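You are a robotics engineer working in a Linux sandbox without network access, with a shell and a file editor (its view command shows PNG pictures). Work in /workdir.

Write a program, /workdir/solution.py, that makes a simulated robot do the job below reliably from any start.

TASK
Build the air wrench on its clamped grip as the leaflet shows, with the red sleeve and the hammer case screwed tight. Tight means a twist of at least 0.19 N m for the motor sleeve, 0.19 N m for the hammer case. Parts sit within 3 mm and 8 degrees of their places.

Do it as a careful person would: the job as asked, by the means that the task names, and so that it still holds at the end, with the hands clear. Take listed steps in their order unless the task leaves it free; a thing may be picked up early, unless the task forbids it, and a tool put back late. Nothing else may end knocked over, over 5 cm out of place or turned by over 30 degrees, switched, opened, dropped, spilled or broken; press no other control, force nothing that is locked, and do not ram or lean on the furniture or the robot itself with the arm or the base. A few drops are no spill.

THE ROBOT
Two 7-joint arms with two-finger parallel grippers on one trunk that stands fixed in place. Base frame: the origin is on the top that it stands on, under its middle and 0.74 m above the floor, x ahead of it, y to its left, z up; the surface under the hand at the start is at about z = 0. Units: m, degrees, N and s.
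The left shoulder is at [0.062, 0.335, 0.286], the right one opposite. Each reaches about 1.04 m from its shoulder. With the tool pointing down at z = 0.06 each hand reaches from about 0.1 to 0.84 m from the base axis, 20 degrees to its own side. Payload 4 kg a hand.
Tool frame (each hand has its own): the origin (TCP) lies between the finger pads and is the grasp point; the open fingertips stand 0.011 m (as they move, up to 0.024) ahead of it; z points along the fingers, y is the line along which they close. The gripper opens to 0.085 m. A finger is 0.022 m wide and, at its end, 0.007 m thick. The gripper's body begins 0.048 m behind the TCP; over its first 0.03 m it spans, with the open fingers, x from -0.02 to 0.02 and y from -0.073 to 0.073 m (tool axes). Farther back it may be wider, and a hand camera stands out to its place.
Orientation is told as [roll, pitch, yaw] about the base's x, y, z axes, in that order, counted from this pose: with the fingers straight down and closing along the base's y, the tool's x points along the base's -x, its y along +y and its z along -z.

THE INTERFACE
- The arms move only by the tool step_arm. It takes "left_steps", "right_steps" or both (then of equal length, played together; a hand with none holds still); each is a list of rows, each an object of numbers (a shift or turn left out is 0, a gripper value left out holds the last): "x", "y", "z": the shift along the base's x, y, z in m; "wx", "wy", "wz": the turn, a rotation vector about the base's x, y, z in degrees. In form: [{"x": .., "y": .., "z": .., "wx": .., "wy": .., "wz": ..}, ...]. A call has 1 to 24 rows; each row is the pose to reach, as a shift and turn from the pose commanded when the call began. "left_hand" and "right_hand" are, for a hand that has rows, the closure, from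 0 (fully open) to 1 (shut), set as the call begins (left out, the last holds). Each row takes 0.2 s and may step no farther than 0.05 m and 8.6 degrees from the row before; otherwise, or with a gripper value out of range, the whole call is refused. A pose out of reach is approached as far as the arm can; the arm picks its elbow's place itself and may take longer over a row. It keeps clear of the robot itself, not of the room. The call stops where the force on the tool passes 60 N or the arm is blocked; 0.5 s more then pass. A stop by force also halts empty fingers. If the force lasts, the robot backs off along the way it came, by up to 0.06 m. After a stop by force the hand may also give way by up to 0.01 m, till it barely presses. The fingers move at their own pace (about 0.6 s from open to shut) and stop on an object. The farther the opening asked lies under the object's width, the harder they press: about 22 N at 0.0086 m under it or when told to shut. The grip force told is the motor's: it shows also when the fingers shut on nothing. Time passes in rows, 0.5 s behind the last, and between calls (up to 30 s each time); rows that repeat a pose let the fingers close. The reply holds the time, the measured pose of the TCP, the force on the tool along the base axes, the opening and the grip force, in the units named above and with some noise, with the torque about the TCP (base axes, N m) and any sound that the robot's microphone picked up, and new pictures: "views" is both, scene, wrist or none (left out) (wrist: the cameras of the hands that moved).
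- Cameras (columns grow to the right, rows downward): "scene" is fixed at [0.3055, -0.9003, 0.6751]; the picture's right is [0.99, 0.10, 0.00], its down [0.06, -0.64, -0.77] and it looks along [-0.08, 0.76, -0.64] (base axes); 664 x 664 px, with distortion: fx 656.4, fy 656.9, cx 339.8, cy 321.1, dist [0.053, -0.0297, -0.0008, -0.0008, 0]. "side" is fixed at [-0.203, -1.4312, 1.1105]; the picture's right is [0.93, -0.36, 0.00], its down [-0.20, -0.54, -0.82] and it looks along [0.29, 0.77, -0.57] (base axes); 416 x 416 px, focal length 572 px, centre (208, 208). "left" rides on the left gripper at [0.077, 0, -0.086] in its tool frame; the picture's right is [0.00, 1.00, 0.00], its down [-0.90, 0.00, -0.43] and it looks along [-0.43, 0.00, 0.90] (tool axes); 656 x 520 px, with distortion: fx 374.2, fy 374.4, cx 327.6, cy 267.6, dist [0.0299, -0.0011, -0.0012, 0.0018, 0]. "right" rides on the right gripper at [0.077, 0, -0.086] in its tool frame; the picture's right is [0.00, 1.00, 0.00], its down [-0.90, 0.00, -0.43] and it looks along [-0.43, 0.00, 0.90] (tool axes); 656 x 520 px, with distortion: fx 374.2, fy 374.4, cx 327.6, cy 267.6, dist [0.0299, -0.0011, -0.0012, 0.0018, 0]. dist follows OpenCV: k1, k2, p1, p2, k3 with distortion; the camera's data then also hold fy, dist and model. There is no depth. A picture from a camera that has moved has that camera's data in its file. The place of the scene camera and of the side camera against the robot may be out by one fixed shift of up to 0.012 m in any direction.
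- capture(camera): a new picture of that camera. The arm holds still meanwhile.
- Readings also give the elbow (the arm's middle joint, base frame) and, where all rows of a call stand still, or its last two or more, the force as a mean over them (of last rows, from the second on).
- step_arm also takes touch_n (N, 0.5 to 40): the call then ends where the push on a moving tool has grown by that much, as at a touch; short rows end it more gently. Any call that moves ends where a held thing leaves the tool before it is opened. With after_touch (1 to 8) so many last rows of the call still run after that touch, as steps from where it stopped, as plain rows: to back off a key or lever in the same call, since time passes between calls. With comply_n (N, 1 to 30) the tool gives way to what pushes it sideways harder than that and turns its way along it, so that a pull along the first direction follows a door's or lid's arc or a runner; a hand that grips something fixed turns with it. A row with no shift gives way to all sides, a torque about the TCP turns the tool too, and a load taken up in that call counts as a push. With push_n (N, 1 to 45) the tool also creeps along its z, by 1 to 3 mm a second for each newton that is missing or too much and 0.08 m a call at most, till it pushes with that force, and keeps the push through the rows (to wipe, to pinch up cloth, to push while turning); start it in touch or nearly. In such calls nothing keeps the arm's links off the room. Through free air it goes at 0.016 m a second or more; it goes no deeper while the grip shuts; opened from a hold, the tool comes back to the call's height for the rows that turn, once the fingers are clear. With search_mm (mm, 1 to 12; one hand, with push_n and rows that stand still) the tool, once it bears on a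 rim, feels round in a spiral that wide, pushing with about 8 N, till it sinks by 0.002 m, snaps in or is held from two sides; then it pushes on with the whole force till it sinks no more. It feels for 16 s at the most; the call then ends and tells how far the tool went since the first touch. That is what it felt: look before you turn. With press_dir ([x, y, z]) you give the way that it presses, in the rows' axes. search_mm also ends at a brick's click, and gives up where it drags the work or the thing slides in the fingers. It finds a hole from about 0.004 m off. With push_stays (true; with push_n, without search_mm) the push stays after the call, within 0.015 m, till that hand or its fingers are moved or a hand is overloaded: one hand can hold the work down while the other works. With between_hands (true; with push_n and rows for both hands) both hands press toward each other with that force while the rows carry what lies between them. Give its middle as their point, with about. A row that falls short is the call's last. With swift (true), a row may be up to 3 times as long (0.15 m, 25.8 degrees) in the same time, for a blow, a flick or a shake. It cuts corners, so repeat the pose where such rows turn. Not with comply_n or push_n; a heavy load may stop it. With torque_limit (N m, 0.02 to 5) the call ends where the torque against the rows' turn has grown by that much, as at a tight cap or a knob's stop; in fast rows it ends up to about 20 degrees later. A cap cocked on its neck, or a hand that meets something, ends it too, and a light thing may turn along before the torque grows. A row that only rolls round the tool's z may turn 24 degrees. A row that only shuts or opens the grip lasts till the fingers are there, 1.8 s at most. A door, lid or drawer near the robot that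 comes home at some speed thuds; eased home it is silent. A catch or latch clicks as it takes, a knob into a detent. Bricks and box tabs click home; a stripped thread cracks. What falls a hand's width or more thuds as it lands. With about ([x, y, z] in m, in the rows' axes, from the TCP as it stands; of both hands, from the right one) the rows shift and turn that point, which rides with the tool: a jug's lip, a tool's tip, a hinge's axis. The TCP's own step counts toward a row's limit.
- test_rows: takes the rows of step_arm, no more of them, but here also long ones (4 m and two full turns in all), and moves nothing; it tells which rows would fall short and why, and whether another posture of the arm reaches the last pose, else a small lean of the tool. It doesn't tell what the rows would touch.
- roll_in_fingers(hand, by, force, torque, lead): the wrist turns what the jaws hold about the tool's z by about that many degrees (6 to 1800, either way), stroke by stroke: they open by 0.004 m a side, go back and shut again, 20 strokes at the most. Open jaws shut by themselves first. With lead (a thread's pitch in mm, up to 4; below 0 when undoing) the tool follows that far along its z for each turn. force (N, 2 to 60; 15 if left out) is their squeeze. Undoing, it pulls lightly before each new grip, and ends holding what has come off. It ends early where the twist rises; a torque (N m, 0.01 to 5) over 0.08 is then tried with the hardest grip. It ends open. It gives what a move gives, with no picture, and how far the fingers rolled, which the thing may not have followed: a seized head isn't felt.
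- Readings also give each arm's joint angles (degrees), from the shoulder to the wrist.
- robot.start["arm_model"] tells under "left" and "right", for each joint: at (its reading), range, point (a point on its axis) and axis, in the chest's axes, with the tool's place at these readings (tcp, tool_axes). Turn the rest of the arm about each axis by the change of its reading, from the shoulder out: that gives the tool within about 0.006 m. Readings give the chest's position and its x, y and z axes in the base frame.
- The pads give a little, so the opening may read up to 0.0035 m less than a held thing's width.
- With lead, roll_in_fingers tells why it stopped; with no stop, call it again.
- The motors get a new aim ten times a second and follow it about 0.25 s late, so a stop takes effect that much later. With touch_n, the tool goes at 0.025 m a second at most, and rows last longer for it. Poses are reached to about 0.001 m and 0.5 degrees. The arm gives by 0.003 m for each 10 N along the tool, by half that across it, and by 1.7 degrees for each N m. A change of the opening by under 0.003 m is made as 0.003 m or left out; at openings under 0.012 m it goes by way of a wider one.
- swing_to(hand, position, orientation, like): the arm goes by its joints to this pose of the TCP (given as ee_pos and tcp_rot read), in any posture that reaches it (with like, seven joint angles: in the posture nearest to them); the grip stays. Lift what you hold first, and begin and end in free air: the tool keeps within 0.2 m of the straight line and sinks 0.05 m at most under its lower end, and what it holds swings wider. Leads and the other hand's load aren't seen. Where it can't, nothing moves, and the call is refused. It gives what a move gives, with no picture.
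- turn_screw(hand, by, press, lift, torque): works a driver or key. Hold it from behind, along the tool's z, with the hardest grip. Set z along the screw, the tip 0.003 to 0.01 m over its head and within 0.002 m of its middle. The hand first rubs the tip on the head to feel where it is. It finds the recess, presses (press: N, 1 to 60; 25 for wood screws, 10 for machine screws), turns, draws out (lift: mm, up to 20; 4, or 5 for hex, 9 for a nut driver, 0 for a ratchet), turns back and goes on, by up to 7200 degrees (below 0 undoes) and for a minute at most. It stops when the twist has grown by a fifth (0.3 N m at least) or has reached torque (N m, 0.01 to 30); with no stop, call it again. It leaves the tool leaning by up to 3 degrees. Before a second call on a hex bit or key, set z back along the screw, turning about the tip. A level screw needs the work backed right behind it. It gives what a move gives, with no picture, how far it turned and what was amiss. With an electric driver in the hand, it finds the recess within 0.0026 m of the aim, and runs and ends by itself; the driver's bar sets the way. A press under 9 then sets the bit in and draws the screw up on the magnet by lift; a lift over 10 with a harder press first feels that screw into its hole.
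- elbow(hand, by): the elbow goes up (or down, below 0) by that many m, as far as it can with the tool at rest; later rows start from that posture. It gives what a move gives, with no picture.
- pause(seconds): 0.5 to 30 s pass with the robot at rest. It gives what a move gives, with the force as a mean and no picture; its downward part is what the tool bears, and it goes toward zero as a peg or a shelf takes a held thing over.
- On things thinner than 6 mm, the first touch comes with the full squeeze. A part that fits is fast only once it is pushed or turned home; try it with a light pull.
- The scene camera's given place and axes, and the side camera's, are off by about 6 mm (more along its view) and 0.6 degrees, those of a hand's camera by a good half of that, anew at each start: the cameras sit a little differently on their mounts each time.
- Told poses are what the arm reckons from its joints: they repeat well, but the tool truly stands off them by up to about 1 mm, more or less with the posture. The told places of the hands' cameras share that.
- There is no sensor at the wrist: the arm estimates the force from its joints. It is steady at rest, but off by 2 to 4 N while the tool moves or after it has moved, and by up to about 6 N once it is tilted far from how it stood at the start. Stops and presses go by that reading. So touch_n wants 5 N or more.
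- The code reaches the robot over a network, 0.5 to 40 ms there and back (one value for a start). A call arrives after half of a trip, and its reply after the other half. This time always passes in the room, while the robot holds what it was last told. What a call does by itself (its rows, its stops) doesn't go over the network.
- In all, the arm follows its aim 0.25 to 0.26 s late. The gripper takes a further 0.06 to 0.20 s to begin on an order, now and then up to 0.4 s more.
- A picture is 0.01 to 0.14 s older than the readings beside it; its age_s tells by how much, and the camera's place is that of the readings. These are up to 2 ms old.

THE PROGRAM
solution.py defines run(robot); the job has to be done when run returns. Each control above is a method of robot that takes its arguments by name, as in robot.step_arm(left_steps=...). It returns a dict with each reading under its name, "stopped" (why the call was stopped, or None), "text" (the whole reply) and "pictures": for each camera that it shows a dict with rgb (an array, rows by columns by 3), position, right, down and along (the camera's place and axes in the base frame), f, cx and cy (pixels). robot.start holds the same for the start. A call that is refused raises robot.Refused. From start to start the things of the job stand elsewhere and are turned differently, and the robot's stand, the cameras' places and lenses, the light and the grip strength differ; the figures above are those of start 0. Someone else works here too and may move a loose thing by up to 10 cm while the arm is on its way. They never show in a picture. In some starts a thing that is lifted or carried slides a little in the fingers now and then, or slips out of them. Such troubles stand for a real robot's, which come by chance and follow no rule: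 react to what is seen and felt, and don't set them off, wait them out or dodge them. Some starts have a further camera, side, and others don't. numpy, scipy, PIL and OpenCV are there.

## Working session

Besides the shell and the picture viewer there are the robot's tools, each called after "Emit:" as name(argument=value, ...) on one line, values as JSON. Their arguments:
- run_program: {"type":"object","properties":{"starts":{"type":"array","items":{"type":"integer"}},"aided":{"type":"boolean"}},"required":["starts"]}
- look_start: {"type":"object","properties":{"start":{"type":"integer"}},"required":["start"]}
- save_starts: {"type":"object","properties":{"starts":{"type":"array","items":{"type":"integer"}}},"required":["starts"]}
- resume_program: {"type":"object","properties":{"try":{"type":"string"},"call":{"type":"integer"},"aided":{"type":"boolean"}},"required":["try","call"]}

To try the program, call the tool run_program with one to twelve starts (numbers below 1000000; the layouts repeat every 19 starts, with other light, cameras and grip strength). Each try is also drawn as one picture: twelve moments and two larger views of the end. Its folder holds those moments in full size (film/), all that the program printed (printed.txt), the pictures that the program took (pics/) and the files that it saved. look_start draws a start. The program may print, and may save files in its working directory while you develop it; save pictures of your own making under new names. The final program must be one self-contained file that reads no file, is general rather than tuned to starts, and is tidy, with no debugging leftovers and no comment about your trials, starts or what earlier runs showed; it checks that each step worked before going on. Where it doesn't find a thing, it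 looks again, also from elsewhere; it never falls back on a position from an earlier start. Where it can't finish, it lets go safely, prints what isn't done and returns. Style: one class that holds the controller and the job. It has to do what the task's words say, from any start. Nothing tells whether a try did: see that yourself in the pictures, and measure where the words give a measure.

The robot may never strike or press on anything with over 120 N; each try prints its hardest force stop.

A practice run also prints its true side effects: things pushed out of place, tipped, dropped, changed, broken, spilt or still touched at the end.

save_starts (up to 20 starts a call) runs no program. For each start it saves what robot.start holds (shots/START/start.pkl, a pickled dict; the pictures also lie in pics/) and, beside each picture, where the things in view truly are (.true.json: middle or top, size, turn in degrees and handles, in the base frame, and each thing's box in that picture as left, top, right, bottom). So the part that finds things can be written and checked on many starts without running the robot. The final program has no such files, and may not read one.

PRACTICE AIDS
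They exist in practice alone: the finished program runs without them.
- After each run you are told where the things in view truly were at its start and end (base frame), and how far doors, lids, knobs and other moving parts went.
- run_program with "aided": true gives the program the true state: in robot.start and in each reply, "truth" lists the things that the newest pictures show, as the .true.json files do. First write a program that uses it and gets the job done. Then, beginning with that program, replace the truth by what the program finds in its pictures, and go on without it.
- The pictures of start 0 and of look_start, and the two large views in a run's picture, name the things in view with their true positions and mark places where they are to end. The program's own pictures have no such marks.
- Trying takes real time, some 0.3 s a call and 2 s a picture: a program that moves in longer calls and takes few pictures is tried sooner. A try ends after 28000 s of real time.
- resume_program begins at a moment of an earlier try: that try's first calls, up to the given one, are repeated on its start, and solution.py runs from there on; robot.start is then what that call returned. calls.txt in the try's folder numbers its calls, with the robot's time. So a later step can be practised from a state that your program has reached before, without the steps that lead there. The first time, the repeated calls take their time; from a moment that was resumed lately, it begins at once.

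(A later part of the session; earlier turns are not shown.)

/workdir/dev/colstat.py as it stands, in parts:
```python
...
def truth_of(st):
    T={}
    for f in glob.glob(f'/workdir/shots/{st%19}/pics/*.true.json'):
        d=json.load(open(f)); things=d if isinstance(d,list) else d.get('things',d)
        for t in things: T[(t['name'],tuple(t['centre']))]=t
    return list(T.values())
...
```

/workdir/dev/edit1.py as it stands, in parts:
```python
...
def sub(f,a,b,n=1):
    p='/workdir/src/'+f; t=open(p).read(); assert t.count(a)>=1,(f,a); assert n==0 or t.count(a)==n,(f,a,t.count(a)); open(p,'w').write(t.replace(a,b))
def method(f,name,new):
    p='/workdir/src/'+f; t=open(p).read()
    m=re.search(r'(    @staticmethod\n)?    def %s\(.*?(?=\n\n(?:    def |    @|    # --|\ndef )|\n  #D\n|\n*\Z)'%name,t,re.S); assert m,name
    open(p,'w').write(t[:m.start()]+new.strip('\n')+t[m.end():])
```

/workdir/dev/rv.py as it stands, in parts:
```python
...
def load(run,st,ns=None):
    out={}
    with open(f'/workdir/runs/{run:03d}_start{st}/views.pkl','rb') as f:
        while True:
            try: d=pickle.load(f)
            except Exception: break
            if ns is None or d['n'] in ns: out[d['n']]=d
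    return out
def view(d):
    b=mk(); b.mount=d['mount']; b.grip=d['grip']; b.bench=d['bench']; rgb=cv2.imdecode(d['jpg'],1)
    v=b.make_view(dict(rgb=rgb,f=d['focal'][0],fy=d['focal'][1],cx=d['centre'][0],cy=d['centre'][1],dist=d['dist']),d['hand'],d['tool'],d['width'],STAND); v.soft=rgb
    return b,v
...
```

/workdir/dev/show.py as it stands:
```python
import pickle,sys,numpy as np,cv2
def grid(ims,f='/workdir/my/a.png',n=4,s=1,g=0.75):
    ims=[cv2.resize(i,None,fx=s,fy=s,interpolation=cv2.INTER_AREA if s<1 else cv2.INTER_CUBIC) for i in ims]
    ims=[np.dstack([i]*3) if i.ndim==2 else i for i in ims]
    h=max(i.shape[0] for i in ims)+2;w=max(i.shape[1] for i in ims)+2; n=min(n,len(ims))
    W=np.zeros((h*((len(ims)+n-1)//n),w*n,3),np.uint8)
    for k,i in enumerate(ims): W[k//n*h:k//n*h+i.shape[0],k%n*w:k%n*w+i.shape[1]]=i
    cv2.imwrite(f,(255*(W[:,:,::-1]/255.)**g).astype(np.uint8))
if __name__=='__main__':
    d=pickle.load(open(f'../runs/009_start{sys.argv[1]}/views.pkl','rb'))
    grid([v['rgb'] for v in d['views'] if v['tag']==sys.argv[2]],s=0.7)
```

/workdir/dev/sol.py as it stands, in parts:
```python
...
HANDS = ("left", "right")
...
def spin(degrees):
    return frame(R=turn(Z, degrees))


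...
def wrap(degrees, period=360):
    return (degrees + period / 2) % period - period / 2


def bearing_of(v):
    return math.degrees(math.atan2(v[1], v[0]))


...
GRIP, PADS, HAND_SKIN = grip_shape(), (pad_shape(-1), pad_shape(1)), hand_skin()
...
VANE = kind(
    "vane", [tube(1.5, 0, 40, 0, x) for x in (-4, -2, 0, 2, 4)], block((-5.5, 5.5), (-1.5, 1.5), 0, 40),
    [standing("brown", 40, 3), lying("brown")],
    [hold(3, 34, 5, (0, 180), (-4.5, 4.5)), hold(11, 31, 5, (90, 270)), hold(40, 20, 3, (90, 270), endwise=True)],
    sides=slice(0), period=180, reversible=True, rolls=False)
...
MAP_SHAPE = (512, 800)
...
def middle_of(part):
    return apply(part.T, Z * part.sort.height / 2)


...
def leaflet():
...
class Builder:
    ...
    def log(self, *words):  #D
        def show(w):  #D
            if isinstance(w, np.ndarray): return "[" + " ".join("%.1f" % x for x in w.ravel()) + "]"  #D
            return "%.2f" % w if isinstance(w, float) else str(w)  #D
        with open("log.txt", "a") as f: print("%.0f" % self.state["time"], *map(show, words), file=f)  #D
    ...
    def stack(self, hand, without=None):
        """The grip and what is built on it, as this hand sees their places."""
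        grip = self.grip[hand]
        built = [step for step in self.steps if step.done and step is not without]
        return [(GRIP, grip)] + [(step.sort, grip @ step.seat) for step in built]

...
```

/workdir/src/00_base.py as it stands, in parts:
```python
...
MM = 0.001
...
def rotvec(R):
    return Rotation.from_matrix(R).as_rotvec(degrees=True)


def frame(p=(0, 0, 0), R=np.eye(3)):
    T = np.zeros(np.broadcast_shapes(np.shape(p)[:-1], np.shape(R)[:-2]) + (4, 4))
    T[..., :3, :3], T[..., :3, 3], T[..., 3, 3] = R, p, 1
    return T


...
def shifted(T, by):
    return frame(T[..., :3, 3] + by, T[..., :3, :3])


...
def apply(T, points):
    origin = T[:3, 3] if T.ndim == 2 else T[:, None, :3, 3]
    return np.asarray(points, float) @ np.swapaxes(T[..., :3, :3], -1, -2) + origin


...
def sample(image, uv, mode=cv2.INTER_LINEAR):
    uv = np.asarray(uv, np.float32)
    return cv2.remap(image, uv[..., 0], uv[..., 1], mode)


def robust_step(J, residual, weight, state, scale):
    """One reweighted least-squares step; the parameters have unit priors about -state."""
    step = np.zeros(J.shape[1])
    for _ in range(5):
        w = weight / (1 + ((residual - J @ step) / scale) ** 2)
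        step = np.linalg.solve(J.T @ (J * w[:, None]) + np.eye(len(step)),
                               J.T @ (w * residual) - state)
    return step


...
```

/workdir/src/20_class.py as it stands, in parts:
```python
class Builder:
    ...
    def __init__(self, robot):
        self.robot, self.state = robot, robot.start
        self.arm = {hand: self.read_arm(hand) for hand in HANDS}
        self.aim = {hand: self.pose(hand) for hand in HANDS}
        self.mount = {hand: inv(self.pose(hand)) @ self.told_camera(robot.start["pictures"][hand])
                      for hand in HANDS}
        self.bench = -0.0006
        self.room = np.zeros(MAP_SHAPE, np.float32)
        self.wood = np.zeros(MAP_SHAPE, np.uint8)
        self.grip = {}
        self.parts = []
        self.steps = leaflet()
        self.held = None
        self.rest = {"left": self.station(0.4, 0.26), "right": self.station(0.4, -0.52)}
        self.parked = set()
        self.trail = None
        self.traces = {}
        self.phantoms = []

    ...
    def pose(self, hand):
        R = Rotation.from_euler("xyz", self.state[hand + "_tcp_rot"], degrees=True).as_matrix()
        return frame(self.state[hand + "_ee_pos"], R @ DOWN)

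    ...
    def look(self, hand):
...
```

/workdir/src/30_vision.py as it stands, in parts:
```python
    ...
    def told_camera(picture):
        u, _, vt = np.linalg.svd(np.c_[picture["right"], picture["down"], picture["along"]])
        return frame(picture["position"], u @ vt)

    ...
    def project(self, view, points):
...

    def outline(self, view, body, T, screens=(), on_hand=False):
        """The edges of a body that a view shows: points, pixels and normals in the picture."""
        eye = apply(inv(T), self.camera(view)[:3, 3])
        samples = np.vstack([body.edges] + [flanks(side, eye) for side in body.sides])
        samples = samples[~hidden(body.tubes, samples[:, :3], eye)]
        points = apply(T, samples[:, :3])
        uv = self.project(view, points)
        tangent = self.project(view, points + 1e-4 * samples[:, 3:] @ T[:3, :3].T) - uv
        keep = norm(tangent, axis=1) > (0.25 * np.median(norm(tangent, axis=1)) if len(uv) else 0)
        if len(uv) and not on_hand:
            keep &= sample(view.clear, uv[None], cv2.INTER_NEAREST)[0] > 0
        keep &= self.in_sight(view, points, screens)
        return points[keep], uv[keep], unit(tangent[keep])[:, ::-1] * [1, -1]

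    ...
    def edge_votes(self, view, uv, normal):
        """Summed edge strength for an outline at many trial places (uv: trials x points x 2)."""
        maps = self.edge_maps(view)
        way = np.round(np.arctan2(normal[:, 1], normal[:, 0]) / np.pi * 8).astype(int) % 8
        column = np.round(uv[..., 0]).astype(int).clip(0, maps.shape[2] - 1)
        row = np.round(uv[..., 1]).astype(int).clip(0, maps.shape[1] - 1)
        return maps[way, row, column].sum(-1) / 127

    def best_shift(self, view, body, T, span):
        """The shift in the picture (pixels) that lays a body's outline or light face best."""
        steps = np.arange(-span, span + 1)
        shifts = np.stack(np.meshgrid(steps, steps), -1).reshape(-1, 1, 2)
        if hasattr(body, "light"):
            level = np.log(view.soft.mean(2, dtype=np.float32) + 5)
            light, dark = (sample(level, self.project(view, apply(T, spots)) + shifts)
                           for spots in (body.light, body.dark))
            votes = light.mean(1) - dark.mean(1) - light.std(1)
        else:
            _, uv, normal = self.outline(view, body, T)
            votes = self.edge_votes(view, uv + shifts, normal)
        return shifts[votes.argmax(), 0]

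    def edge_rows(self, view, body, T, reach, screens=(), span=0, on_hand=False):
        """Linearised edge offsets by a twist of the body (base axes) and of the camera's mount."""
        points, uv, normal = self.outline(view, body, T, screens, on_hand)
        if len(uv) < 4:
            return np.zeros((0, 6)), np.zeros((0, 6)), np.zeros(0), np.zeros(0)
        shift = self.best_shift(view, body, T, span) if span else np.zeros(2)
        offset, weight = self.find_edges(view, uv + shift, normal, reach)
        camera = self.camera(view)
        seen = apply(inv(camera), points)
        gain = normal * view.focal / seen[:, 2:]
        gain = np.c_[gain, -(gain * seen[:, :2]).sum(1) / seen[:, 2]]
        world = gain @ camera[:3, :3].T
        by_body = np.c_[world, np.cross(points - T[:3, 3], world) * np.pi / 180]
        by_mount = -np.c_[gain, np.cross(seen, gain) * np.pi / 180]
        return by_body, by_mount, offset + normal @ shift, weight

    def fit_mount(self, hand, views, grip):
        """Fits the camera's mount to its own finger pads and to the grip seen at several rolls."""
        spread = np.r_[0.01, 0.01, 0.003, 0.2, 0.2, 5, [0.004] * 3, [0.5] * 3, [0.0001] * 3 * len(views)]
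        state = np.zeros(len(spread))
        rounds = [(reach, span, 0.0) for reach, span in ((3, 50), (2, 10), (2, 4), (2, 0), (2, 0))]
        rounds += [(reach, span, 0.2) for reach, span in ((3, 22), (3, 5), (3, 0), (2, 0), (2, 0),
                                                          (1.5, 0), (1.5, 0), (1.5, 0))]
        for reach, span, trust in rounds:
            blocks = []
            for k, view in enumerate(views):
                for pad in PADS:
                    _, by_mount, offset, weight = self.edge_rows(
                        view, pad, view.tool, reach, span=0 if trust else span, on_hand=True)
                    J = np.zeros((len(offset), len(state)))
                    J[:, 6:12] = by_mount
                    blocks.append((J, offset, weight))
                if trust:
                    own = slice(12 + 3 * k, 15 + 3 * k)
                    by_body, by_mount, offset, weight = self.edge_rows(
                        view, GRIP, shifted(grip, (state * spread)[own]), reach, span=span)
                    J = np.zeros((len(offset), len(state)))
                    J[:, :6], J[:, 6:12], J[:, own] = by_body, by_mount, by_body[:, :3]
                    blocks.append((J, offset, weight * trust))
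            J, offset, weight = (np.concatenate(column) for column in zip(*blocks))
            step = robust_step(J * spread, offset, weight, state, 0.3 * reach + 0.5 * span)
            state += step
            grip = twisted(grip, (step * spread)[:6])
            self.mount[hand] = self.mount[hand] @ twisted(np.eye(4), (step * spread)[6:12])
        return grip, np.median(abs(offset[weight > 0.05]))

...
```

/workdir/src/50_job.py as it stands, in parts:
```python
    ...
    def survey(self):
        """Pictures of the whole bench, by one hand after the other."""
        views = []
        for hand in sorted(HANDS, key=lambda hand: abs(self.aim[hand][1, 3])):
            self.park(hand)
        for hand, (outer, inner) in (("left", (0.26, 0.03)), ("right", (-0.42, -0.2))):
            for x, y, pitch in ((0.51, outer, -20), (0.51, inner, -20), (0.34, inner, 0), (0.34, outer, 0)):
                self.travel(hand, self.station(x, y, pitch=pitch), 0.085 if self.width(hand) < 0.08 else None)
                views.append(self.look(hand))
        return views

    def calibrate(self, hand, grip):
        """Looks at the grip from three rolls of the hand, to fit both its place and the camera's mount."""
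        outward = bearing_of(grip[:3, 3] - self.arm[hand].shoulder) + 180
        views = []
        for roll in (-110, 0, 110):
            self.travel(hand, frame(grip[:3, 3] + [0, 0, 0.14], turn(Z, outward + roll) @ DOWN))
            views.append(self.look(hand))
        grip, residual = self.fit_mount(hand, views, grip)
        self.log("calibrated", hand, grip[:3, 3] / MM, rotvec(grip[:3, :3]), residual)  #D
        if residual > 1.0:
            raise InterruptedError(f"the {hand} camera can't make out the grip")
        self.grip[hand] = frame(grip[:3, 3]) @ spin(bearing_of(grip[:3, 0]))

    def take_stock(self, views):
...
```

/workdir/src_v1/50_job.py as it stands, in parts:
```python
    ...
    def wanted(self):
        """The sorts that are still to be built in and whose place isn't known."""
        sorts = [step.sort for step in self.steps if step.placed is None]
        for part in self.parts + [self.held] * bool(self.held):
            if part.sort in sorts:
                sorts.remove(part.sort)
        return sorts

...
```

```bash
cd /workdir/dev; python3 - <<'E'
import cv2,numpy as np,os,json
from show import grid
S=sorted(map(int,os.listdir('../shots')))
for s in S:
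    o=[]
    for c in ('left','right','scene'):
        im=cv2.imread(f'../shots/{s}/pics/000_{c}.png'); o.append('%3d/%3d/%2d'%(np.median(im[:300,:,1]),im.mean(),100*(im.max(2)>250).mean()))
    print(s,s%19,*o,end=' | ' if S.index(s)%2==0 else '\n')
grid([cv2.imread(f'../shots/{s}/pics/000_{c}.png')[:,:,::-1] for s,c in((1013,'left'),(1013,'right'),(6,'left'),(2001,'left'),(2020,'left'),(2039,'left'))],n=3,s=.6)
print(open('../shots/1013/pics/000_left.json').read())
E
```

```text
0 0 117/112/ 4 104/101/ 1 104/105/ 0 | 1 1 102/ 91/ 0 130/116/ 0 103/112/ 0
2 2 120/108/ 1 128/115/ 0  95/104/ 0 | 3 3  98/ 96/ 1  89/ 94/ 0  85/102/ 2
4 4  78/ 76/ 0  89/ 87/ 0  93/ 83/ 0 | 5 5  89/ 87/ 0 103/100/ 0  93/106/ 0
6 6  72/ 74/ 0  89/ 87/ 0  99/ 91/ 0 | 7 7  98/101/ 0 111/105/ 0 107/118/ 0
8 8  83/ 86/ 0 108/101/ 0  83/ 91/ 0 | 9 9 116/106/ 0 114/100/ 0 101/113/ 0
10 10 127/120/ 8 119/117/ 4  89/102/ 0 | 11 11  95/ 95/ 0  98/104/ 0 113/117/ 0
12 12 111/109/ 4  89/ 93/ 0  99/114/ 0 | 13 13 115/104/ 0 125/108/ 0 111/125/ 3
14 14 101/ 90/ 0 103/106/ 3  89/ 94/ 0 | 15 15 110/105/ 0 103/105/ 0 117/109/ 0
16 16  98/ 94/ 0  93/ 90/ 0 131/108/ 4 | 17 17 106/103/ 0  86/ 88/ 0  87/ 97/ 0
18 18  94/ 86/ 0  85/ 83/ 0 106/ 87/ 0 | 1013 6 251/207/53  93/ 87/ 0 104/ 99/ 0
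2001 6  85/ 83/ 0 106/ 97/ 0 118/103/ 0 | 2002 7  94/105/ 3  84/ 93/ 0  97/ 98/ 0
2003 8  95/ 92/ 0  87/ 85/ 0  98/ 98/ 0 | 2004 9  82/ 88/ 0 139/146/21 108/110/ 0
2005 10 103/ 88/ 0  93/ 86/ 0  84/ 95/ 0 | 2006 11 100/ 96/ 0 112/109/ 0  89/ 99/ 0
2007 12 100/ 93/ 0 121/114/ 0  88/ 91/ 0 | 2008 13 111/117/10 113/113/ 0 137/119/ 3
2009 14  92/ 93/ 0  93/ 95/ 0 100/ 95/ 0 | 2010 15 105/ 96/ 0 104/100/ 0  83/ 91/ 0
2011 16 103/ 98/ 0 102/ 98/ 0 109/113/ 0 | 2012 17 104/105/ 0  91/ 87/ 0 112/ 94/ 0
2013 18 111/109/ 9  98/ 99/ 0 110/112/ 0 | 2014 0 124/117/ 7 138/125/ 5 108/116/ 0
2015 1 106/ 91/ 0 120/104/ 0 132/109/ 1 | 2016 2  80/ 86/ 0  79/ 84/ 0  83/ 93/ 0
2017 3  89/ 81/ 0  95/ 93/ 0  82/ 91/ 0 | 2018 4  84/ 86/ 0  88/ 88/ 0 101/ 90/ 0
2019 5 111/105/ 0 102/100/ 0  98/104/ 0 | 2020 6 128/122/ 5 152/132/ 4 133/110/ 0
2021 7  93/101/ 0  88/ 96/ 0 144/114/ 0 | 2022 8  88/ 90/ 0 101/110/ 0 119/113/ 1
2023 9  91/ 79/ 0 120/109/ 0 126/104/ 0 | 2024 10  91/ 94/ 0  86/ 93/ 0  88/ 89/ 0
2025 11 106/ 97/ 0 116/108/ 0 102/114/ 0 | 2026 12 118/121/ 8 107/108/ 0 150/147/11
2027 13  98/100/ 0  94/ 91/ 0 117/106/ 2 | 2028 14 105/109/ 5  84/ 90/ 0 113/ 98/ 0
2029 15 107/ 99/ 0 114/113/ 0  94/ 95/ 0 | 2030 16  98/ 88/ 0  87/ 80/ 0 100/112/ 4
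2031 17  92/ 95/ 0  75/ 86/ 0  94/ 97/ 0 | 2032 18 103/ 95/ 0 101/ 95/ 0  90/101/ 0
2033 0  98/ 96/ 0 109/ 92/ 0 110/ 94/ 0 | 2034 1  99/ 84/ 0  99/ 98/ 0 112/ 96/ 0
2035 2  96/105/ 8  68/ 73/ 0  96/108/ 0 | 2036 3 106/100/ 1  95/ 93/ 0  92/ 95/ 0
2037 4 106/112/ 8  95/106/ 0 111/110/ 1 | 2038 5  94/ 91/ 0  91/ 88/ 0  93/ 94/ 0
2039 6  74/ 76/ 0  90/ 91/ 0  97/ 97/ 0 | {"position": [0.2875, 0.0958, 0.4523], "right": [0.0022, 1.0, -0.001], "down": [0.9021, -0.0015, 0.4315], "along": [0.4315, -0.0019, -0.9021], "f": 374.2, "cx": 327.6, "cy": 267.6, "fy": 374.4, "dist": [0.0299, -0.0011, -0.0012, 0.0018, 0], "model": "radial", "age_s": 0.107}
```

View /workdir/my/a.png

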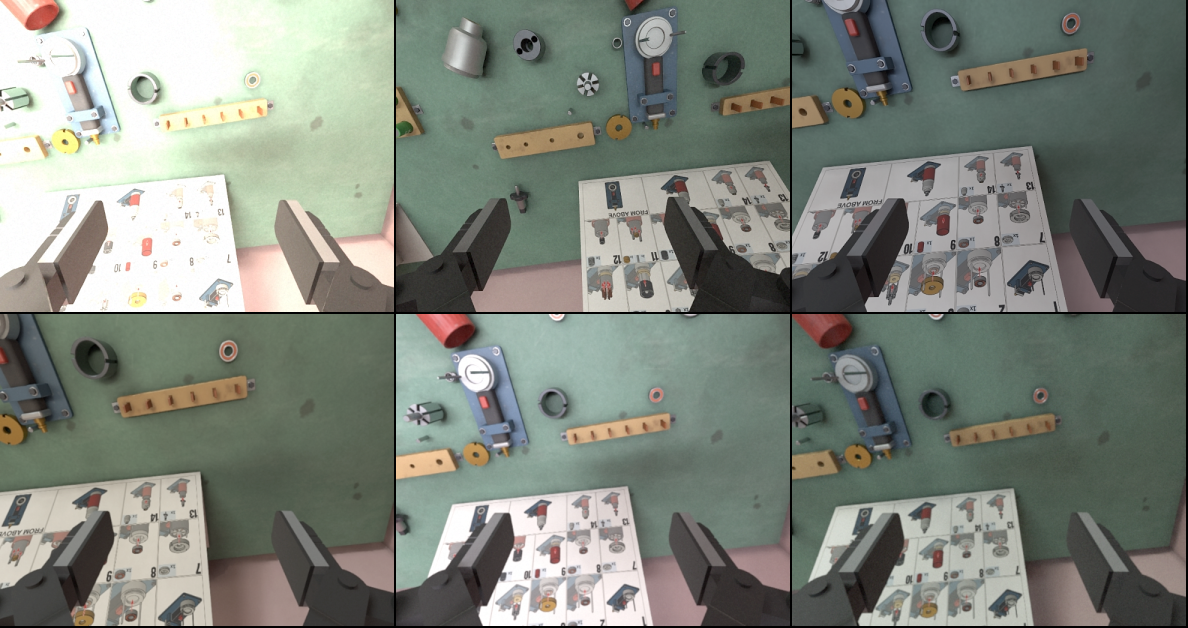

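```bash
cd /workdir/dev; cp -r ../src ../src_v3; cat edit1.py | head -30; python3 - <<'E'
from edit1 import *
method('30_vision.py','best_shift','''    def shift_votes(self, view, body, T, shifts):
        """How well each shift in the picture (pixels) lays a body's outline or light face."""
        if body not in PADS:
            _, uv, normal = self.outline(view, body, T)
            return self.edge_votes(view, uv + shifts, normal)
        level = np.log(view.soft.mean(2, dtype=np.float32) + 5)
        light, dark = (sample(level, self.project(view, apply(T, spots)) + shifts) for spots in (body.light, body.dark))
        return light.mean(1) - dark.mean(1) - light.std(1)

    def pad_shift(self, views, span=50):
        """About the shift in the picture at which both finger pads are seen, in all of a hand's views."""
        shifts = pixel_shifts(span)
        votes = [sum(self.shift_votes(view, pad, view.tool, shifts) for view in views) for pad in PADS]
        return shifts[sum(cv2.dilate(vote.reshape(2 * span + 1, -1), np.ones((9, 9))) for vote in votes).argmax()]
''')
sub('30_vision.py','''reach, screens=(), span=0, on_hand=False):
        """Linearised edge offsets by a twist of the body (base axes) and of the camera's mount."""
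        points, uv, normal = self.outline(view, body, T, screens, on_hand)''','''reach, screens=(), shifts=np.zeros((1, 1, 2))):
        """Linearised edge offsets by a twist of the body (base axes) and of the camera's mount.

        The edges are looked for around the best of some shifts in the picture.
        """
        points, uv, normal = self.outline(view, body, T, screens)''')
sub('30_vision.py','shift = self.best_shift(view, body, T, span) if span else np.zeros(2)','shift = shifts[self.shift_votes(view, body, T, shifts).argmax() if len(shifts) > 1 else 0, 0]')
sub('30_vision.py','def outline(self, view, body, T, screens=(), on_hand=False):','def outline(self, view, body, T, screens=()):')
sub('30_vision.py','if len(uv) and not on_hand:','if len(uv) and body not in PADS:')
sub('30_vision.py','''        rounds = [(reach, span, 0.0) for reach, span in ((3, 50), (2, 10), (2, 4), (2, 0), (2, 0))]''','''        common = self.pad_shift(views)
        rounds = [(reach, span, 0.0) for reach, span in ((3, 5), (2, 4), (2, 2), (2, 0), (2, 0))]''')
sub('30_vision.py','''                    _, by_mount, offset, weight = self.edge_rows(
                        view, pad, view.tool, reach, span=0 if trust else span, on_hand=True)''','''                    _, by_mount, offset, weight = self.edge_rows(
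                        view, pad, view.tool, reach, shifts=common + pixel_shifts(0 if trust else span))''')
sub('30_vision.py','shifted(grip, (state * spread)[own]), reach, span=span)','shifted(grip, (state * spread)[own]), reach, shifts=pixel_shifts(span))')
sub('30_vision.py','''0.3 * reach + 0.5 * span)
            state += step''','''0.3 * reach + 0.5 * span + norm(common))
            state, common = state + step, np.zeros(2)''')
sub('00_base.py','''def robust_step(''','''def pixel_shifts(span):
    steps = np.arange(-span, span + 1)
    return np.stack(np.meshgrid(steps, steps), -1).reshape(-1, 1, 2)


def robust_step(''')
E
python3 build.py; cat > caltest.py <<'E'
from colstat import *
import time
RUNS=RUNS+[(13,s) for s in(0,3,12,14,15,16,18)]+[(10,0),(10,1)]
out={}
for run,st in RUNS:
    D=load(run,st,range(1,17)); o=f'{run} {st}'; told=D[1]['mount']; res={}
    for h,ns in(('right',(9,10,11)),('left',(12,13,14))):
        V=[view(D[n])[1] for n in ns]; b=mk(); b.mount=dict(told); assert V[0].hand==h
        sh=b.pad_shift(V); g,r=b.fit_mount(h,V,D[9]['grip'][h]); res[h]=(b.mount[h],g)
        old=D[max(D)]['mount'][h]; d=inv(old)@b.mount[h]; e=inv(told[h])@b.mount[h]
        o+=f' | {sh[0]} r {r:.2f} g {g[:3,3]*1e3} dm {norm(d[:3,3])*1e3:.1f} {norm(rotvec(d[:3,:3])):.2f} e {norm(e[:3,3])*1e3:.1f} {norm(rotvec(e[:3,:3])):.2f}'
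    out[run,st]=res; print(o)
pickle.dump(out,open('mounts2.pkl','wb'))
E
python3 caltest.py
```

```text
import re
def sub(f,a,b,n=1):
    p='/workdir/src/'+f; t=open(p).read(); assert t.count(a)>=1,(f,a); assert n==0 or t.count(a)==n,(f,a,t.count(a)); open(p,'w').write(t.replace(a,b))
def method(f,name,new):
    p='/workdir/src/'+f; t=open(p).read()
    m=re.search(r'(    @staticmethod\n)?    def %s\(.*?(?=\n\n(?:    def |    @|    # --|\ndef )|\n  #D\n|\n*\Z)'%name,t,re.S); assert m,name
    open(p,'w').write(t[:m.start()]+new.strip('\n')+t[m.end():])
11 0 | [11  1] r 0.20 g [ 302.42 -124.57    0.79] dm 0.0 0.01 e 5.3 0.26 | [-4 -2] r 0.18 g [ 302.15 -124.84    0.76] dm 0.0 0.02 e 2.4 0.48
11 1 | [-12   3] r 0.22 g [ 302.18 -125.09    0.24] dm 0.0 0.01 e 5.8 0.56 | [1 1] r 0.21 g [ 302.65 -124.92    0.41] dm 0.0 0.01 e 1.1 0.40
11 3 | [-16  -9] r 0.64 g [254.88  26.14  -0.42] dm 10.8 2.05 e 6.7 1.50 | [-7  2] r 0.52 g [252.26  25.38   1.8 ] dm 5.2 2.18 e 6.9 2.52
11 12 | [-8 20] r 0.26 g [253.28 124.71   0.79] dm 0.0 0.01 e 5.6 0.17 | [-2 -7] r 0.29 g [252.41 125.17   4.84] dm 4.4 0.22 e 3.7 0.71
11 13 | [-4  7] r 0.30 g [ 302.09 -124.51    0.57] dm 0.0 0.00 e 3.3 0.21 | [-11  13] r 0.22 g [ 302.42 -124.84    0.83] dm 0.0 0.02 e 4.8 0.64
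11 14 | [ 19 -10] r 0.21 g [ 301.99 -124.6     0.33] dm 0.0 0.01 e 4.9 0.26 | [  7 -14] r 0.28 g [ 303.07 -124.64    1.  ] dm 0.0 0.01 e 5.2 0.20
11 15 | [-11  -2] r 0.21 g [252.03 -75.32   0.7 ] dm 0.0 0.01 e 5.3 0.53 | [ 8 -2] r 0.21 g [252.38 -75.18   0.97] dm 0.0 0.00 e 4.5 0.30
11 16 | [8 1] r 0.22 g [ 302.33 -124.54    0.85] dm 0.0 0.01 e 3.0 0.27 | [13 -2] r 0.20 g [ 302.41 -124.15    0.61] dm 0.0 0.01 e 5.9 0.58
11 17 | [-3  3] r 0.29 g [202.33 -24.97   0.86] dm 0.0 0.02 e 1.4 0.41 | [-1 -9] r 0.19 g [203.01 -25.37   1.19] dm 0.0 0.01 e 1.0 0.23
11 18 | [ -8 -13] r 0.19 g [ 302.01 -124.27    0.6 ] dm 0.0 0.01 e 3.4 0.26 | [-26  13] r 0.28 g [ 302.45 -124.86    0.76] dm 0.0 0.01 e 6.9 0.26
13 1009 | [-1 -8] r 0.26 g [253.03  25.12   1.23] dm 0.0 0.02 e 4.0 0.31 | [-4 10] r 0.20 g [252.48  25.48   0.72] dm 0.0 0.00 e 2.8 0.45
13 1011 | [ -2 -17] r 0.56 g [252.85 -73.45   0.89] dm 9.1 1.93 e 6.6 1.66 | [ 15 -15] r 0.25 g [252.35 -74.43   0.62] dm 0.0 0.00 e 6.2 0.32
13 1012 | [17  7] r 0.59 g [201.68 -24.05   0.19] dm 1.9 1.29 e 4.9 2.26 | [-20  -2] r 0.59 g [202.78 -24.74  -2.75] dm 12.8 3.20 e 9.2 2.93
13 1013 | [-15 -10] r 0.19 g [ 303.88 -124.59    0.72] dm 0.0 0.02 e 3.6 0.57 | [ -5 -11] r 0.32 g [ 301.96 -125.41    5.77] dm 4.8 0.16 e 4.1 0.52
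13 1014 | [ 5 -4] r 0.56 g [253.17  25.17  -0.49] dm 8.6 3.44 e 4.6 2.93 | [-2 15] r 0.22 g [252.36  25.99   0.91] dm 0.0 0.00 e 7.1 0.11
10 8 | [-17  -9] r 0.34 g [252.81 -24.98   1.12] dm 0.1 0.05 e 6.4 0.20 | [10  8] r 0.19 g [253.32 -24.25   0.75] dm 0.0 0.01 e 4.1 0.28
13 0 | [11  1] r 0.20 g [ 302.38 -124.7     0.66] dm 7.5 2.59 e 5.3 0.24 | [-4 -1] r 0.20 g [ 302.01 -124.89    0.72] dm 0.0 0.01 e 2.4 0.48
13 3 | [-16  -9] r 0.63 g [254.27  25.61  -0.77] dm 11.1 2.21 e 7.1 1.66 | [-7  2] r 0.56 g [252.17  25.14   2.14] dm 5.0 2.08 e 6.7 2.37
13 12 | [-8 20] r 0.26 g [253.24 125.01   0.69] dm 0.0 0.02 e 5.6 0.10 | [-2 -7] r 0.29 g [252.33 125.28   3.7 ] dm 3.1 0.19 e 4.6 0.70
13 14 | [ 19 -10] r 0.20 g [ 302.   -124.58    0.32] dm 0.0 0.01 e 4.9 0.25 | [  7 -15] r 0.28 g [ 303.33 -124.73    0.65] dm 0.0 0.02 e 5.2 0.25
13 15 | [-11  -2] r 0.21 g [251.99 -75.13   0.63] dm 0.1 0.03 e 5.5 0.53 | [ 8 -2] r 0.19 g [252.65 -75.17   0.93] dm 0.0 0.00 e 4.4 0.27
13 16 | [8 1] r 0.22 g [ 302.3  -124.58    0.9 ] dm 0.0 0.01 e 3.0 0.27 | [13 -2] r 0.20 g [ 302.56 -124.36    0.53] dm 0.0 0.01 e 5.9 0.57
13 18 | [ -9 -13] r 0.20 g [ 301.98 -124.46    0.73] dm 0.0 0.00 e 3.4 0.24 | [-26  13] r 0.31 g [ 302.37 -124.95    0.76] dm 10.8 2.61 e 6.8 0.27
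10 0 | [11  1] r 0.19 g [ 302.49 -124.53    0.69] dm 0.0 0.01 e 5.3 0.21 | [-4 -2] r 0.19 g [ 302.18 -124.74    0.66] dm 0.0 0.02 e 2.4 0.50
10 1 | [-11   4] r 0.23 g [ 302.08 -124.93    0.08] dm 0.0 0.02 e 5.9 0.53 | [1 1] r 0.21 g [ 302.56 -125.07    0.32] dm 0.0 0.00 e 1.1 0.37
```

```bash
cd /workdir/dev; cat > t.py <<'E'
from colstat import *
RUNS=RUNS+[(13,s) for s in(0,3,12,14,15,16,18)]
for run,st in RUNS:
    D=load(run,st,range(1,17)); o=f'{run} {st}'; told=D[1]['mount']
    for h,ns in(('right',(9,10,11,5,6,7,8)),('left',(12,13,14,1,2,3,4))):
        V=[view(D[n])[1] for n in ns]; b=mk(); b.mount=dict(told); c=mk(); c.mount=D[max(D)]['mount']; sh=pixel_shifts(50); o+=' ||'
        for p in PADS:
            P=apply(V[0].tool,p.light); true=(c.project(V[0],P)-b.project(V[0],P)).mean(0)
            v=[b.shift_votes(v,p,v.tool,sh) for v in V]; v3=sum(v[:3])/3; v7=sum(v)/7
            near=norm(sh[:,0]-true,axis=1)<6
            o+=' %4d%4d: %2d/%2d %2d/%2d'%(*true,v3[near].max()*100,v3[~near].max()*100,v7[near].max()*100,v7[norm(sh[:,0]-true,axis=1)>10].max()*100)
    print(o)
E
python3 t.py
```

```text
11 0 ||   21  -2: 51/35 51/30    6  -2: 85/63 83/50 ||    0   2: 79/57 76/52   -8   2: 79/53 77/45
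11 1 ||  -22  11: 80/78 78/49   -3  14: 80/81 78/50 ||    2   4: 87/56 84/46    4   3: 86/59 82/44
11 3 ||   15  -7: 58/48 60/34   -9  -7: 72/57 70/38 ||  -38  -3: 34/29 32/22   -5  -3: 70/62 74/52
11 12 ||  -16  21: 78/78 80/56   -6  21: 70/67 72/44 ||  -21  11: 64/66 63/52   11   9: 70/69 75/52
11 13 ||    0   9: 77/55 76/43   -4  10: 78/55 76/43 ||   -7  10: 88/60 84/53  -13  14: 48/26 50/21
11 14 ||   22  -5: 60/38 60/31   19  -4: 70/44 69/37 ||   15 -16: 75/65 74/40    4 -16: 74/69 71/34
11 15 ||   -7  -5: 74/57 71/42  -23  -8: 64/50 65/34 ||   17  -5: 68/45 65/41    4  -4: 79/58 77/45
11 16 ||   12   3: 78/52 76/43    8   4: 86/65 83/51 ||    3   7: 78/62 75/55   24  11: 71/67 71/50
11 17 ||   -4   4: 77/58 78/51    0   5: 76/60 79/50 ||    3  -5: 80/59 80/53    0  -4: 84/59 81/48
11 18 ||   -9  -7: 78/58 77/48   -4  -9: 91/70 87/52 ||  -25  12: 65/47 67/47  -24  13: 32/31 36/20
13 1009 ||   -5  -3: 77/58 72/48    9  -2: 76/62 74/48 ||   -1   9: 78/60 76/52   -1  11: 73/56 76/49
13 1011 ||   -9 -14: 57/56 56/36  -33 -14: 36/33 38/20 ||    3  -3: 75/58 77/54   24  -4: 51/35 57/32
13 1012 ||   12   7: 57/31 61/29    5  -9: 14/49  8/53 ||   13  -1: 60/49 62/32  -15  -3: 72/63 72/34
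13 1013 ||  -12  -4: 79/58 79/48  -17  -8: 85/60 85/47 ||  -25  10: 64/65 60/54   10   9: 67/69 66/49
13 1014 ||   -1   2: 78/54 80/47  -17   5: 49/35 50/26 ||  -13  27: 74/77 74/71    7  27: 64/71 68/67
10 8 ||  -27  -4: 43/23 46/24  -12  -4: 71/53 71/41 ||    6  10: 82/61 81/54   19  11: 79/68 79/54
13 0 ||    4 -15: -29/50 -30/51    6  -3: 84/60 82/49 ||    0   2: 79/57 75/51   -8   2: 79/53 77/45
13 3 ||   16  -7: 58/48 60/34   -9  -7: 72/57 70/38 ||  -38  -3: 33/27 31/22   -5  -3: 70/62 74/52
13 12 ||  -16  21: 78/79 81/56   -6  21: 70/66 72/44 ||  -21  11: 67/69 64/53   11   9: 70/70 74/52
13 14 ||   22  -5: 61/39 60/31   19  -4: 69/45 69/37 ||   15 -16: 75/66 74/40    4 -16: 73/69 71/34
13 15 ||   -7  -4: 75/58 72/43  -23  -8: 64/50 65/34 ||   17  -5: 69/46 65/41    4  -4: 78/58 77/45
13 16 ||   12   3: 77/51 75/44    8   4: 86/65 83/51 ||    3   7: 77/62 74/55   24  11: 71/68 71/50
13 18 ||   -9  -7: 76/57 76/46   -4  -9: 89/70 86/51 ||  -24  10: 65/62 67/45    4   3: 18/32  9/35
```

```bash
cd /workdir/dev; cp ../src_v3/*.py ../src/; python3 - <<'E'
from edit1 import *
method('30_vision.py','best_shift','''    def find_pads(self, hand, views):
        """Shifts a camera's mount till the light faces of both pads stand where all of its views show them."""
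        level = np.mean([np.log(view.soft.mean(2, dtype=np.float32) + 5) for view in views], 0)
        view, told, shifts, trials = views[0], self.mount[hand], pixel_shifts(45), []
        depth = apply(inv(told), PADS[0].light)[:, 2].mean()
        for ahead in np.arange(-11, 12) * MM:
            self.mount[hand], votes = told @ frame(Z * ahead), 0
            for pad in PADS:
                light, dark = (sample(level, self.project(view, apply(view.tool, spots)) + shifts)
                               for spots in (pad.light, pad.dark))
                votes += cv2.dilate((light.mean(1) - dark.mean(1) - light.std(1)).reshape(91, 91), np.ones((3, 3)))
            trials.append((votes.max(), *(shifts[votes.argmax(), 0] / view.focal * (ahead - depth)), ahead))
        print(np.array(max(trials)) * 1000, end="")  #D
        self.mount[hand] = told @ frame(max(trials)[1:])
''')
sub('30_vision.py','shift = self.best_shift(view, body, T, span) if span else np.zeros(2)','''shifts = pixel_shifts(span)
        shift = shifts[self.edge_votes(view, uv + shifts, normal).argmax() if span else 0, 0]''')
sub('30_vision.py','span=0, on_hand=False):','span=0):')
sub('30_vision.py','self.outline(view, body, T, screens, on_hand)','self.outline(view, body, T, screens)')
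sub('30_vision.py','def outline(self, view, body, T, screens=(), on_hand=False):','def outline(self, view, body, T, screens=()):')
sub('30_vision.py','if len(uv) and not on_hand:','if len(uv) and body not in PADS:')
sub('30_vision.py','''        rounds = [(reach, span, 0.0) for reach, span in ((3, 50), (2, 10), (2, 4), (2, 0), (2, 0))]''','''        rounds = [(reach, 0, 0.0) for reach in (3, 3, 2, 2)]''')
sub('30_vision.py','''                    _, by_mount, offset, weight = self.edge_rows(
                        view, pad, view.tool, reach, span=0 if trust else span, on_hand=True)''','''                    _, by_mount, offset, weight = self.edge_rows(view, pad, view.tool, reach)''')
sub('00_base.py','''def robust_step(''','''def pixel_shifts(span):
    steps = np.arange(-span, span + 1)
    return np.stack(np.meshgrid(steps, steps), -1).reshape(-1, 1, 2)


def robust_step(''')
E
python3 build.py; cat > caltest.py <<'E'
from colstat import *
import time
RUNS=RUNS+[(13,s) for s in(0,3,12,14,15,16,18)]+[(10,0),(10,1)]
out={}
for run,st in RUNS:
    D=load(run,st,range(1,17)); print(run,st,end=' '); told=D[1]['mount']; res={}
    for h,ns in(('right',(9,10,11,5,6,7,8)),('left',(12,13,14,1,2,3,4))):
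        V=[view(D[n])[1] for n in ns]; b=mk(); b.mount=dict(told); assert V[0].hand==h
        t0=time.time(); b.find_pads(h,V[3:]); t0=time.time()-t0; g,r=b.fit_mount(h,V[:3],D[9]['grip'][h]); res[h]=(b.mount[h],g)
        old=D[max(D)]['mount'][h]; d=inv(old)@b.mount[h]; e=inv(told[h])@b.mount[h]
        print(f' r {r:.2f} g {g[:3,3]*1e3} dm {norm(d[:3,3])*1e3:.1f} {norm(rotvec(d[:3,:3])):.2f} e {norm(rotvec(e[:3,:3])):.2f}',end=' | ')
    out[run,st]=res; print('%.1f'%t0)
pickle.dump(out,open('mounts2.pkl','wb'))
E
python3 caltest.py | sed -E 's/ +/ /g; s/\.[0-9]+ +(-?[0-9.]+ +-?[0-9.]+ +-?[0-9.]+ *\] r)/ \1/g'
```

```text
11 0 [1491 -3.43 -0.53 -4. ] r 0.20 g [ 302.42 -124.57 0.78] dm 0.0 0.01 e 0.26 | [1540 1.03 -1.29 -2. ] r 0.18 g [ 302.15 -124.84 0.76] dm 0.0 0.02 e 0.49 | 0.3
11 1 [1465 3.13 -1.68 5. ] r 0.22 g [ 302.18 -125.09 0.26] dm 0.0 0.01 e 0.56 | [1664 -0.75 -0.5 1. ] r 0.20 g [ 302.65 -124.92 0.4 ] dm 0.0 0.02 e 0.40 | 0.3
11 3 [1508 -0.54 -0.27 -7. ] r 0.31 g [253.19 25.24 1.27] dm 0.0 0.02 e 0.57 | [1236 5.38 3.27 7. ] r 0.22 g [252.32 25.02 0.67] dm 0.0 0.00 e 0.50 | 0.3
11 12 [1518 2.92 -4.87 3. ] r 0.26 g [253.27 124.72 0.82] dm 0.0 0.01 e 0.17 | [1615 1.41 -0.47 7. ] r 0.27 g [252.41 125.16 0.47] dm 0.0 0.01 e 0.79 | 0.3
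11 13 [1577 0.76 -3.05 -1. ] r 0.31 g [ 302.09 -124.51 0.52] dm 0.0 0.02 e 0.23 | [1297 3.08 -4.1 -1. ] r 0.22 g [ 302.42 -124.84 0.83] dm 0.0 0.02 e 0.64 | 0.3
11 14 [1332 -5.09 1.27 -1. ] r 0.21 g [ 301.99 -124.6 0.35] dm 0.0 0.01 e 0.26 | [1541 -2.36 3.94 -3. ] r 0.28 g [ 303.07 -124.64 0.99] dm 0.0 0.02 e 0.20 | 0.3
11 15 [1422. 3.94 0.79 -4. ] r 0.21 g [252.03 -75.31 0.71] dm 0.0 0.00 e 0.53 | [1483 -2.63 0.53 -3. ] r 0.21 g [252.38 -75.18 0.97] dm 0.0 0.01 e 0.30 | 0.3
11 16 [1602 -2.56 -1.53 -1. ] r 0.22 g [ 302.34 -124.54 0.86] dm 0.0 0.02 e 0.27 | [1430 -2.89 -0.72 5. ] r 0.21 g [ 302.41 -124.16 0.61] dm 0.0 0.01 e 0.57 | 0.3
11 17 [1636 0.5 -1.25 1. ] r 0.29 g [202.33 -24.97 0.87] dm 0.0 0.02 e 0.41 | [1612 -0.51 1.02 -1. ] r 0.19 g [203.01 -25.37 1.19] dm 0.0 0.00 e 0.23 | 0.3
11 18 [1655 1.75 2.76 1. ] r 0.20 g [ 302.01 -124.27 0.6 ] dm 0.0 0.01 e 0.26 | [1114 6.5 -3.5 1. ] r 0.28 g [ 302.45 -124.86 0.78] dm 0.0 0.02 e 0.27 | 0.3
13 1009 [1489 -0.25 1.97 3. ] r 0.25 g [253.03 25.12 1.23] dm 0.0 0.03 e 0.31 | [1569 0.5 -3.03 0. ] r 0.20 g [252.48 25.48 0.75] dm 0.0 0.01 e 0.45 | 0.3
13 1011 [1179 5.92 2.42 -6. ] r 0.29 g [252.48 -74.46 0.75] dm 0.0 0.01 e 0.31 | [1537 -3.37 2.89 5. ] r 0.26 g [252.36 -74.44 0.63] dm 0.0 0.01 e 0.32 | 0.3
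13 1012 [1776 0.54 -4.85 -7. ] r 0.24 g [202.1 -24.95 0.84] dm 9.4 3.20 e 0.27 | [1695 0.28 -2.21 -8. ] r 0.17 g [202.74 -24.73 0.86] dm 0.0 0.01 e 0.45 | 0.3
13 1013 [1597 3.61 1.55 -1. ] r 0.18 g [ 303.88 -124.59 0.68] dm 0.0 0.01 e 0.58 | [1445 1.62 -0. 8. ] r 0.28 g [ 301.95 -125.4 1.03] dm 0.0 0.00 e 0.45 | 0.3
13 1014 [1543 2.37 -2.63 -4. ] r 0.23 g [253.57 24.9 0.88] dm 0.0 0.01 e 0.52 | [1494 0.72 -5.3 5. ] r 0.22 g [252.35 25.99 0.93] dm 0.0 0.01 e 0.11 | 0.3
10 8 [1285 4.93 2.71 3. ] r 0.33 g [252.82 -24.98 1.08] dm 0.1 0.04 e 0.20 | [1598 -3.18 -2.2 3. ] r 0.19 g [253.31 -24.25 0.75] dm 0.0 0.00 e 0.28 | 0.3
13 0 [1487 -3.43 -0.53 -4. ] r 0.20 g [ 302.39 -124.7 0.65] dm 7.5 2.59 e 0.24 | [1538 1.03 -1.29 -2. ] r 0.20 g [ 302.01 -124.89 0.72] dm 0.0 0.01 e 0.48 | 0.3
13 3 [1509 -0.54 -0.27 -7. ] r 0.29 g [253.11 25.14 1.31] dm 0.0 0.01 e 0.56 | [1226 5.38 3.27 7. ] r 0.20 g [252.53 24.98 0.77] dm 0.0 0.00 e 0.45 | 0.3
13 12 [1524 2.92 -4.63 3. ] r 0.25 g [253.24 125.01 0.73] dm 0.0 0.01 e 0.10 | [1608 1.41 -0.47 7. ] r 0.26 g [252.35 125.27 0.65] dm 0.0 0.01 e 0.77 | 0.3
13 14 [1333 -5.09 1.27 -1. ] r 0.20 g [ 302. -124.57 0.33] dm 0.0 0.00 e 0.25 | [1546 -2.36 3.94 -3. ] r 0.29 g [ 303.34 -124.73 0.62] dm 0.0 0.02 e 0.25 | 0.3
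13 15 [1421 3.94 0.79 -4. ] r 0.21 g [252. -75.13 0.64] dm 0.1 0.02 e 0.52 | [1472 -2.63 0.53 -3. ] r 0.19 g [252.65 -75.17 0.93] dm 0.0 0.00 e 0.27 | 0.3
13 16 [1597 -2.56 -1.53 -1. ] r 0.22 g [ 302.3 -124.57 0.9 ] dm 0.0 0.01 e 0.27 | [1433 -3.13 -0.72 5. ] r 0.19 g [ 302.56 -124.37 0.54] dm 0.0 0.01 e 0.57 | 0.3
13 18 [1648 1.75 2.76 1. ] r 0.20 g [ 301.98 -124.46 0.73] dm 0.0 0.00 e 0.24 | [1101 6.5 -3.5 1. ] r 0.31 g [ 302.37 -124.95 0.78] dm 10.8 2.62 e 0.27 | 0.3
10 0 [1512 -3.43 -0.53 -4. ] r 0.19 g [ 302.49 -124.53 0.68] dm 0.0 0.01 e 0.21 | [1533 1.29 -1.29 -2. ] r 0.19 g [ 302.18 -124.74 0.67] dm 0.0 0.01 e 0.50 | 0.3
10 1 [1492 3.13 -1.68 5. ] r 0.23 g [ 302.08 -124.93 0.07] dm 0.0 0.02 e 0.52 | [1675 -0.75 -0.5 1. ] r 0.21 g [ 302.56 -125.07 0.32] dm 0.0 0.00 e 0.37 | 0.3
```

```bash
cd /workdir/dev; python3 - <<'E'
from edit1 import *
sub('30_vision.py','''        print(np.array(max(trials)) * 1000, end="")  #D\n''','')
sub('30_vision.py','np.arange(-11, 12) * MM','np.arange(-14, 15) * MM')
sub('30_vision.py','view, told, shifts, trials = views[0], self.mount[hand], pixel_shifts(45), []','view, told, shifts, trials = views[0], self.told[hand], pixel_shifts(45), []')
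sub('20_class.py','''        self.mount = {hand: inv(self.pose(hand)) @ self.told_camera(robot.start["pictures"][hand])
                      for hand in HANDS}
''','''        self.told = {hand: inv(self.pose(hand)) @ self.told_camera(robot.start["pictures"][hand]) for hand in HANDS}
        self.mount = dict(self.told)
''')
sub('50_job.py','''                views.append(self.look(hand))
        return views

    def calibrate''','''                views.append(self.look(hand))
            self.find_pads(hand, views[-4:])
        return views

    def calibrate''')
sub('50_job.py','if residual > 1.0:','if residual > 0.48:')
E
python3 build.py; cat > stock.py <<'E'
from colstat import *
import time
NM={'sealed bearing':'bearing','bronze end plate':'bronze plate','alloy end plate':'alloy plate','vane rotor':'rotor','motor cylinder':'cylinder','hammer cage':'cage','cam bush':'bush','hammer pin':'pin','cam spring':'spring','drive anvil':'anvil','motor sleeve':'sleeve','vane':'vane'}
M2=pickle.load(open('mounts2.pkl','rb'))
def builder(run,st,d=None):
    b=mk(); m=M2[run,st]; b.mount={h:m[h][0] for h in HANDS}; b.grip={h:frame(m[h][1][:3,3])@spin(bearing_of(m[h][1][:3,0])) for h in HANDS}
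    b.bench=-.0006; b.parts=[]; b.steps=leaflet(); b.held=None; b.trail=None; b.phantoms=[]; b.traces={}; b.rest={}; b.parked=set(); b.log=lambda *w:None; b.state={'time':0}
    b.room=np.zeros(MAP_SHAPE,np.float32); b.wood=np.zeros(MAP_SHAPE,np.uint8); return b
def mview(b,d):
    d=dict(d); d['mount']=b.mount; return view(d)[1]
def stock(run,st):
    D=load(run,st,range(1,15)); b=builder(run,st); V=[mview(b,D[n]) for n in range(1,9)]; b.take_stock(V); return b,V,D
def alltruth(st,D):
    T={}
    for t in truth_of(st)+[t for n in range(1,9) for t in D[n].get('truth') or []]: T[t['name'],round(t['centre'][0],2),round(t['centre'][1],2)]=t
    return list(T.values())
if __name__=='__main__':
  R=[r for r in M2 if r not in((10,0),(10,1))]
  if len(sys.argv)>1: R=[r for r in R if str(r[1]) in sys.argv[1:]]
  for run,st in R:
    t0=time.time(); b,V,D=stock(run,st); truth=alltruth(st,D)
    o='%d %d %.0fs miss %s'%(run,st,time.time()-t0,[k.name for k in b.wanted()])
    for p in b.parts:
        m=middle_of(p); c=[t for t in truth if NM.get(t['name'])==p.sort.name]
        if not c: 
            if p.score<.3: o+=' %s?%d'%(p.sort.name[:4],p.score*100)
            continue
        t=min(c,key=lambda t:norm(m[:2]-t['centre'][:2])); d=norm(m[:2]-t['centre'][:2])
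        yaw=wrap(bearing_of(p.T[:3,0])-t['yaw'],180) if p.sort is VANE else 0
        if d>.003 or abs(yaw)>12 or p.score<.24: o+=' | %s %d/%d d%.0f y%.0f'%(p.sort.name[:4],p.score*100,p.merit*100,d*1e3,yaw)
    print(o)
E
python3 stock.py
```

```text
11 0 6s miss []
11 1 6s miss [] | vane 35/61 d1 y-25 | vane 38/34 d3 y22
11 3 6s miss [] | vane 32/75 d1 y13 | vane 25/79 d2 y-18
11 12 7s miss [] slee?22 | vane 33/78 d1 y15 | vane 31/68 d1 y-17 | vane 28/65 d8 y-9
11 13 6s miss [] | vane 34/70 d2 y-15
11 14 6s miss [] | vane 38/71 d3 y-22
11 15 6s miss []
11 16 6s miss [] | vane 36/68 d2 y-15
11 17 6s miss []
11 18 6s miss [] | vane 43/72 d3 y12 | vane 37/71 d3 y30 | vane 32/55 d2 y-21 | vane 32/51 d2 y-20
13 1009 6s miss [] | vane 33/72 d1 y16
13 1011 5s miss []
13 1012 6s miss []
13 1013 6s miss ['bearing', 'vane', 'vane', 'vane', 'vane', 'vane', 'vane', 'bearing']
13 1014 6s miss [] | vane 35/77 d2 y16 | vane 26/76 d2 y-21
10 8 6s miss [] | vane 29/45 d1 y-17
13 0 6s miss [] | vane 33/57 d1 y-19
13 3 6s miss [] | vane 31/69 d1 y17 | vane 30/66 d0 y-16
13 12 7s miss [] slee?22 | vane 36/77 d1 y14 | vane 32/64 d5 y-10 | vane 23/73 d2 y-21
13 14 5s miss [] | vane 38/66 d3 y-14
13 15 6s miss []
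13 16 6s miss [] | vane 34/71 d2 y-24
13 18 6s miss [] | vane 36/68 d3 y31 | vane 33/67 d2 y-23 | vane 33/48 d2 y-20
```

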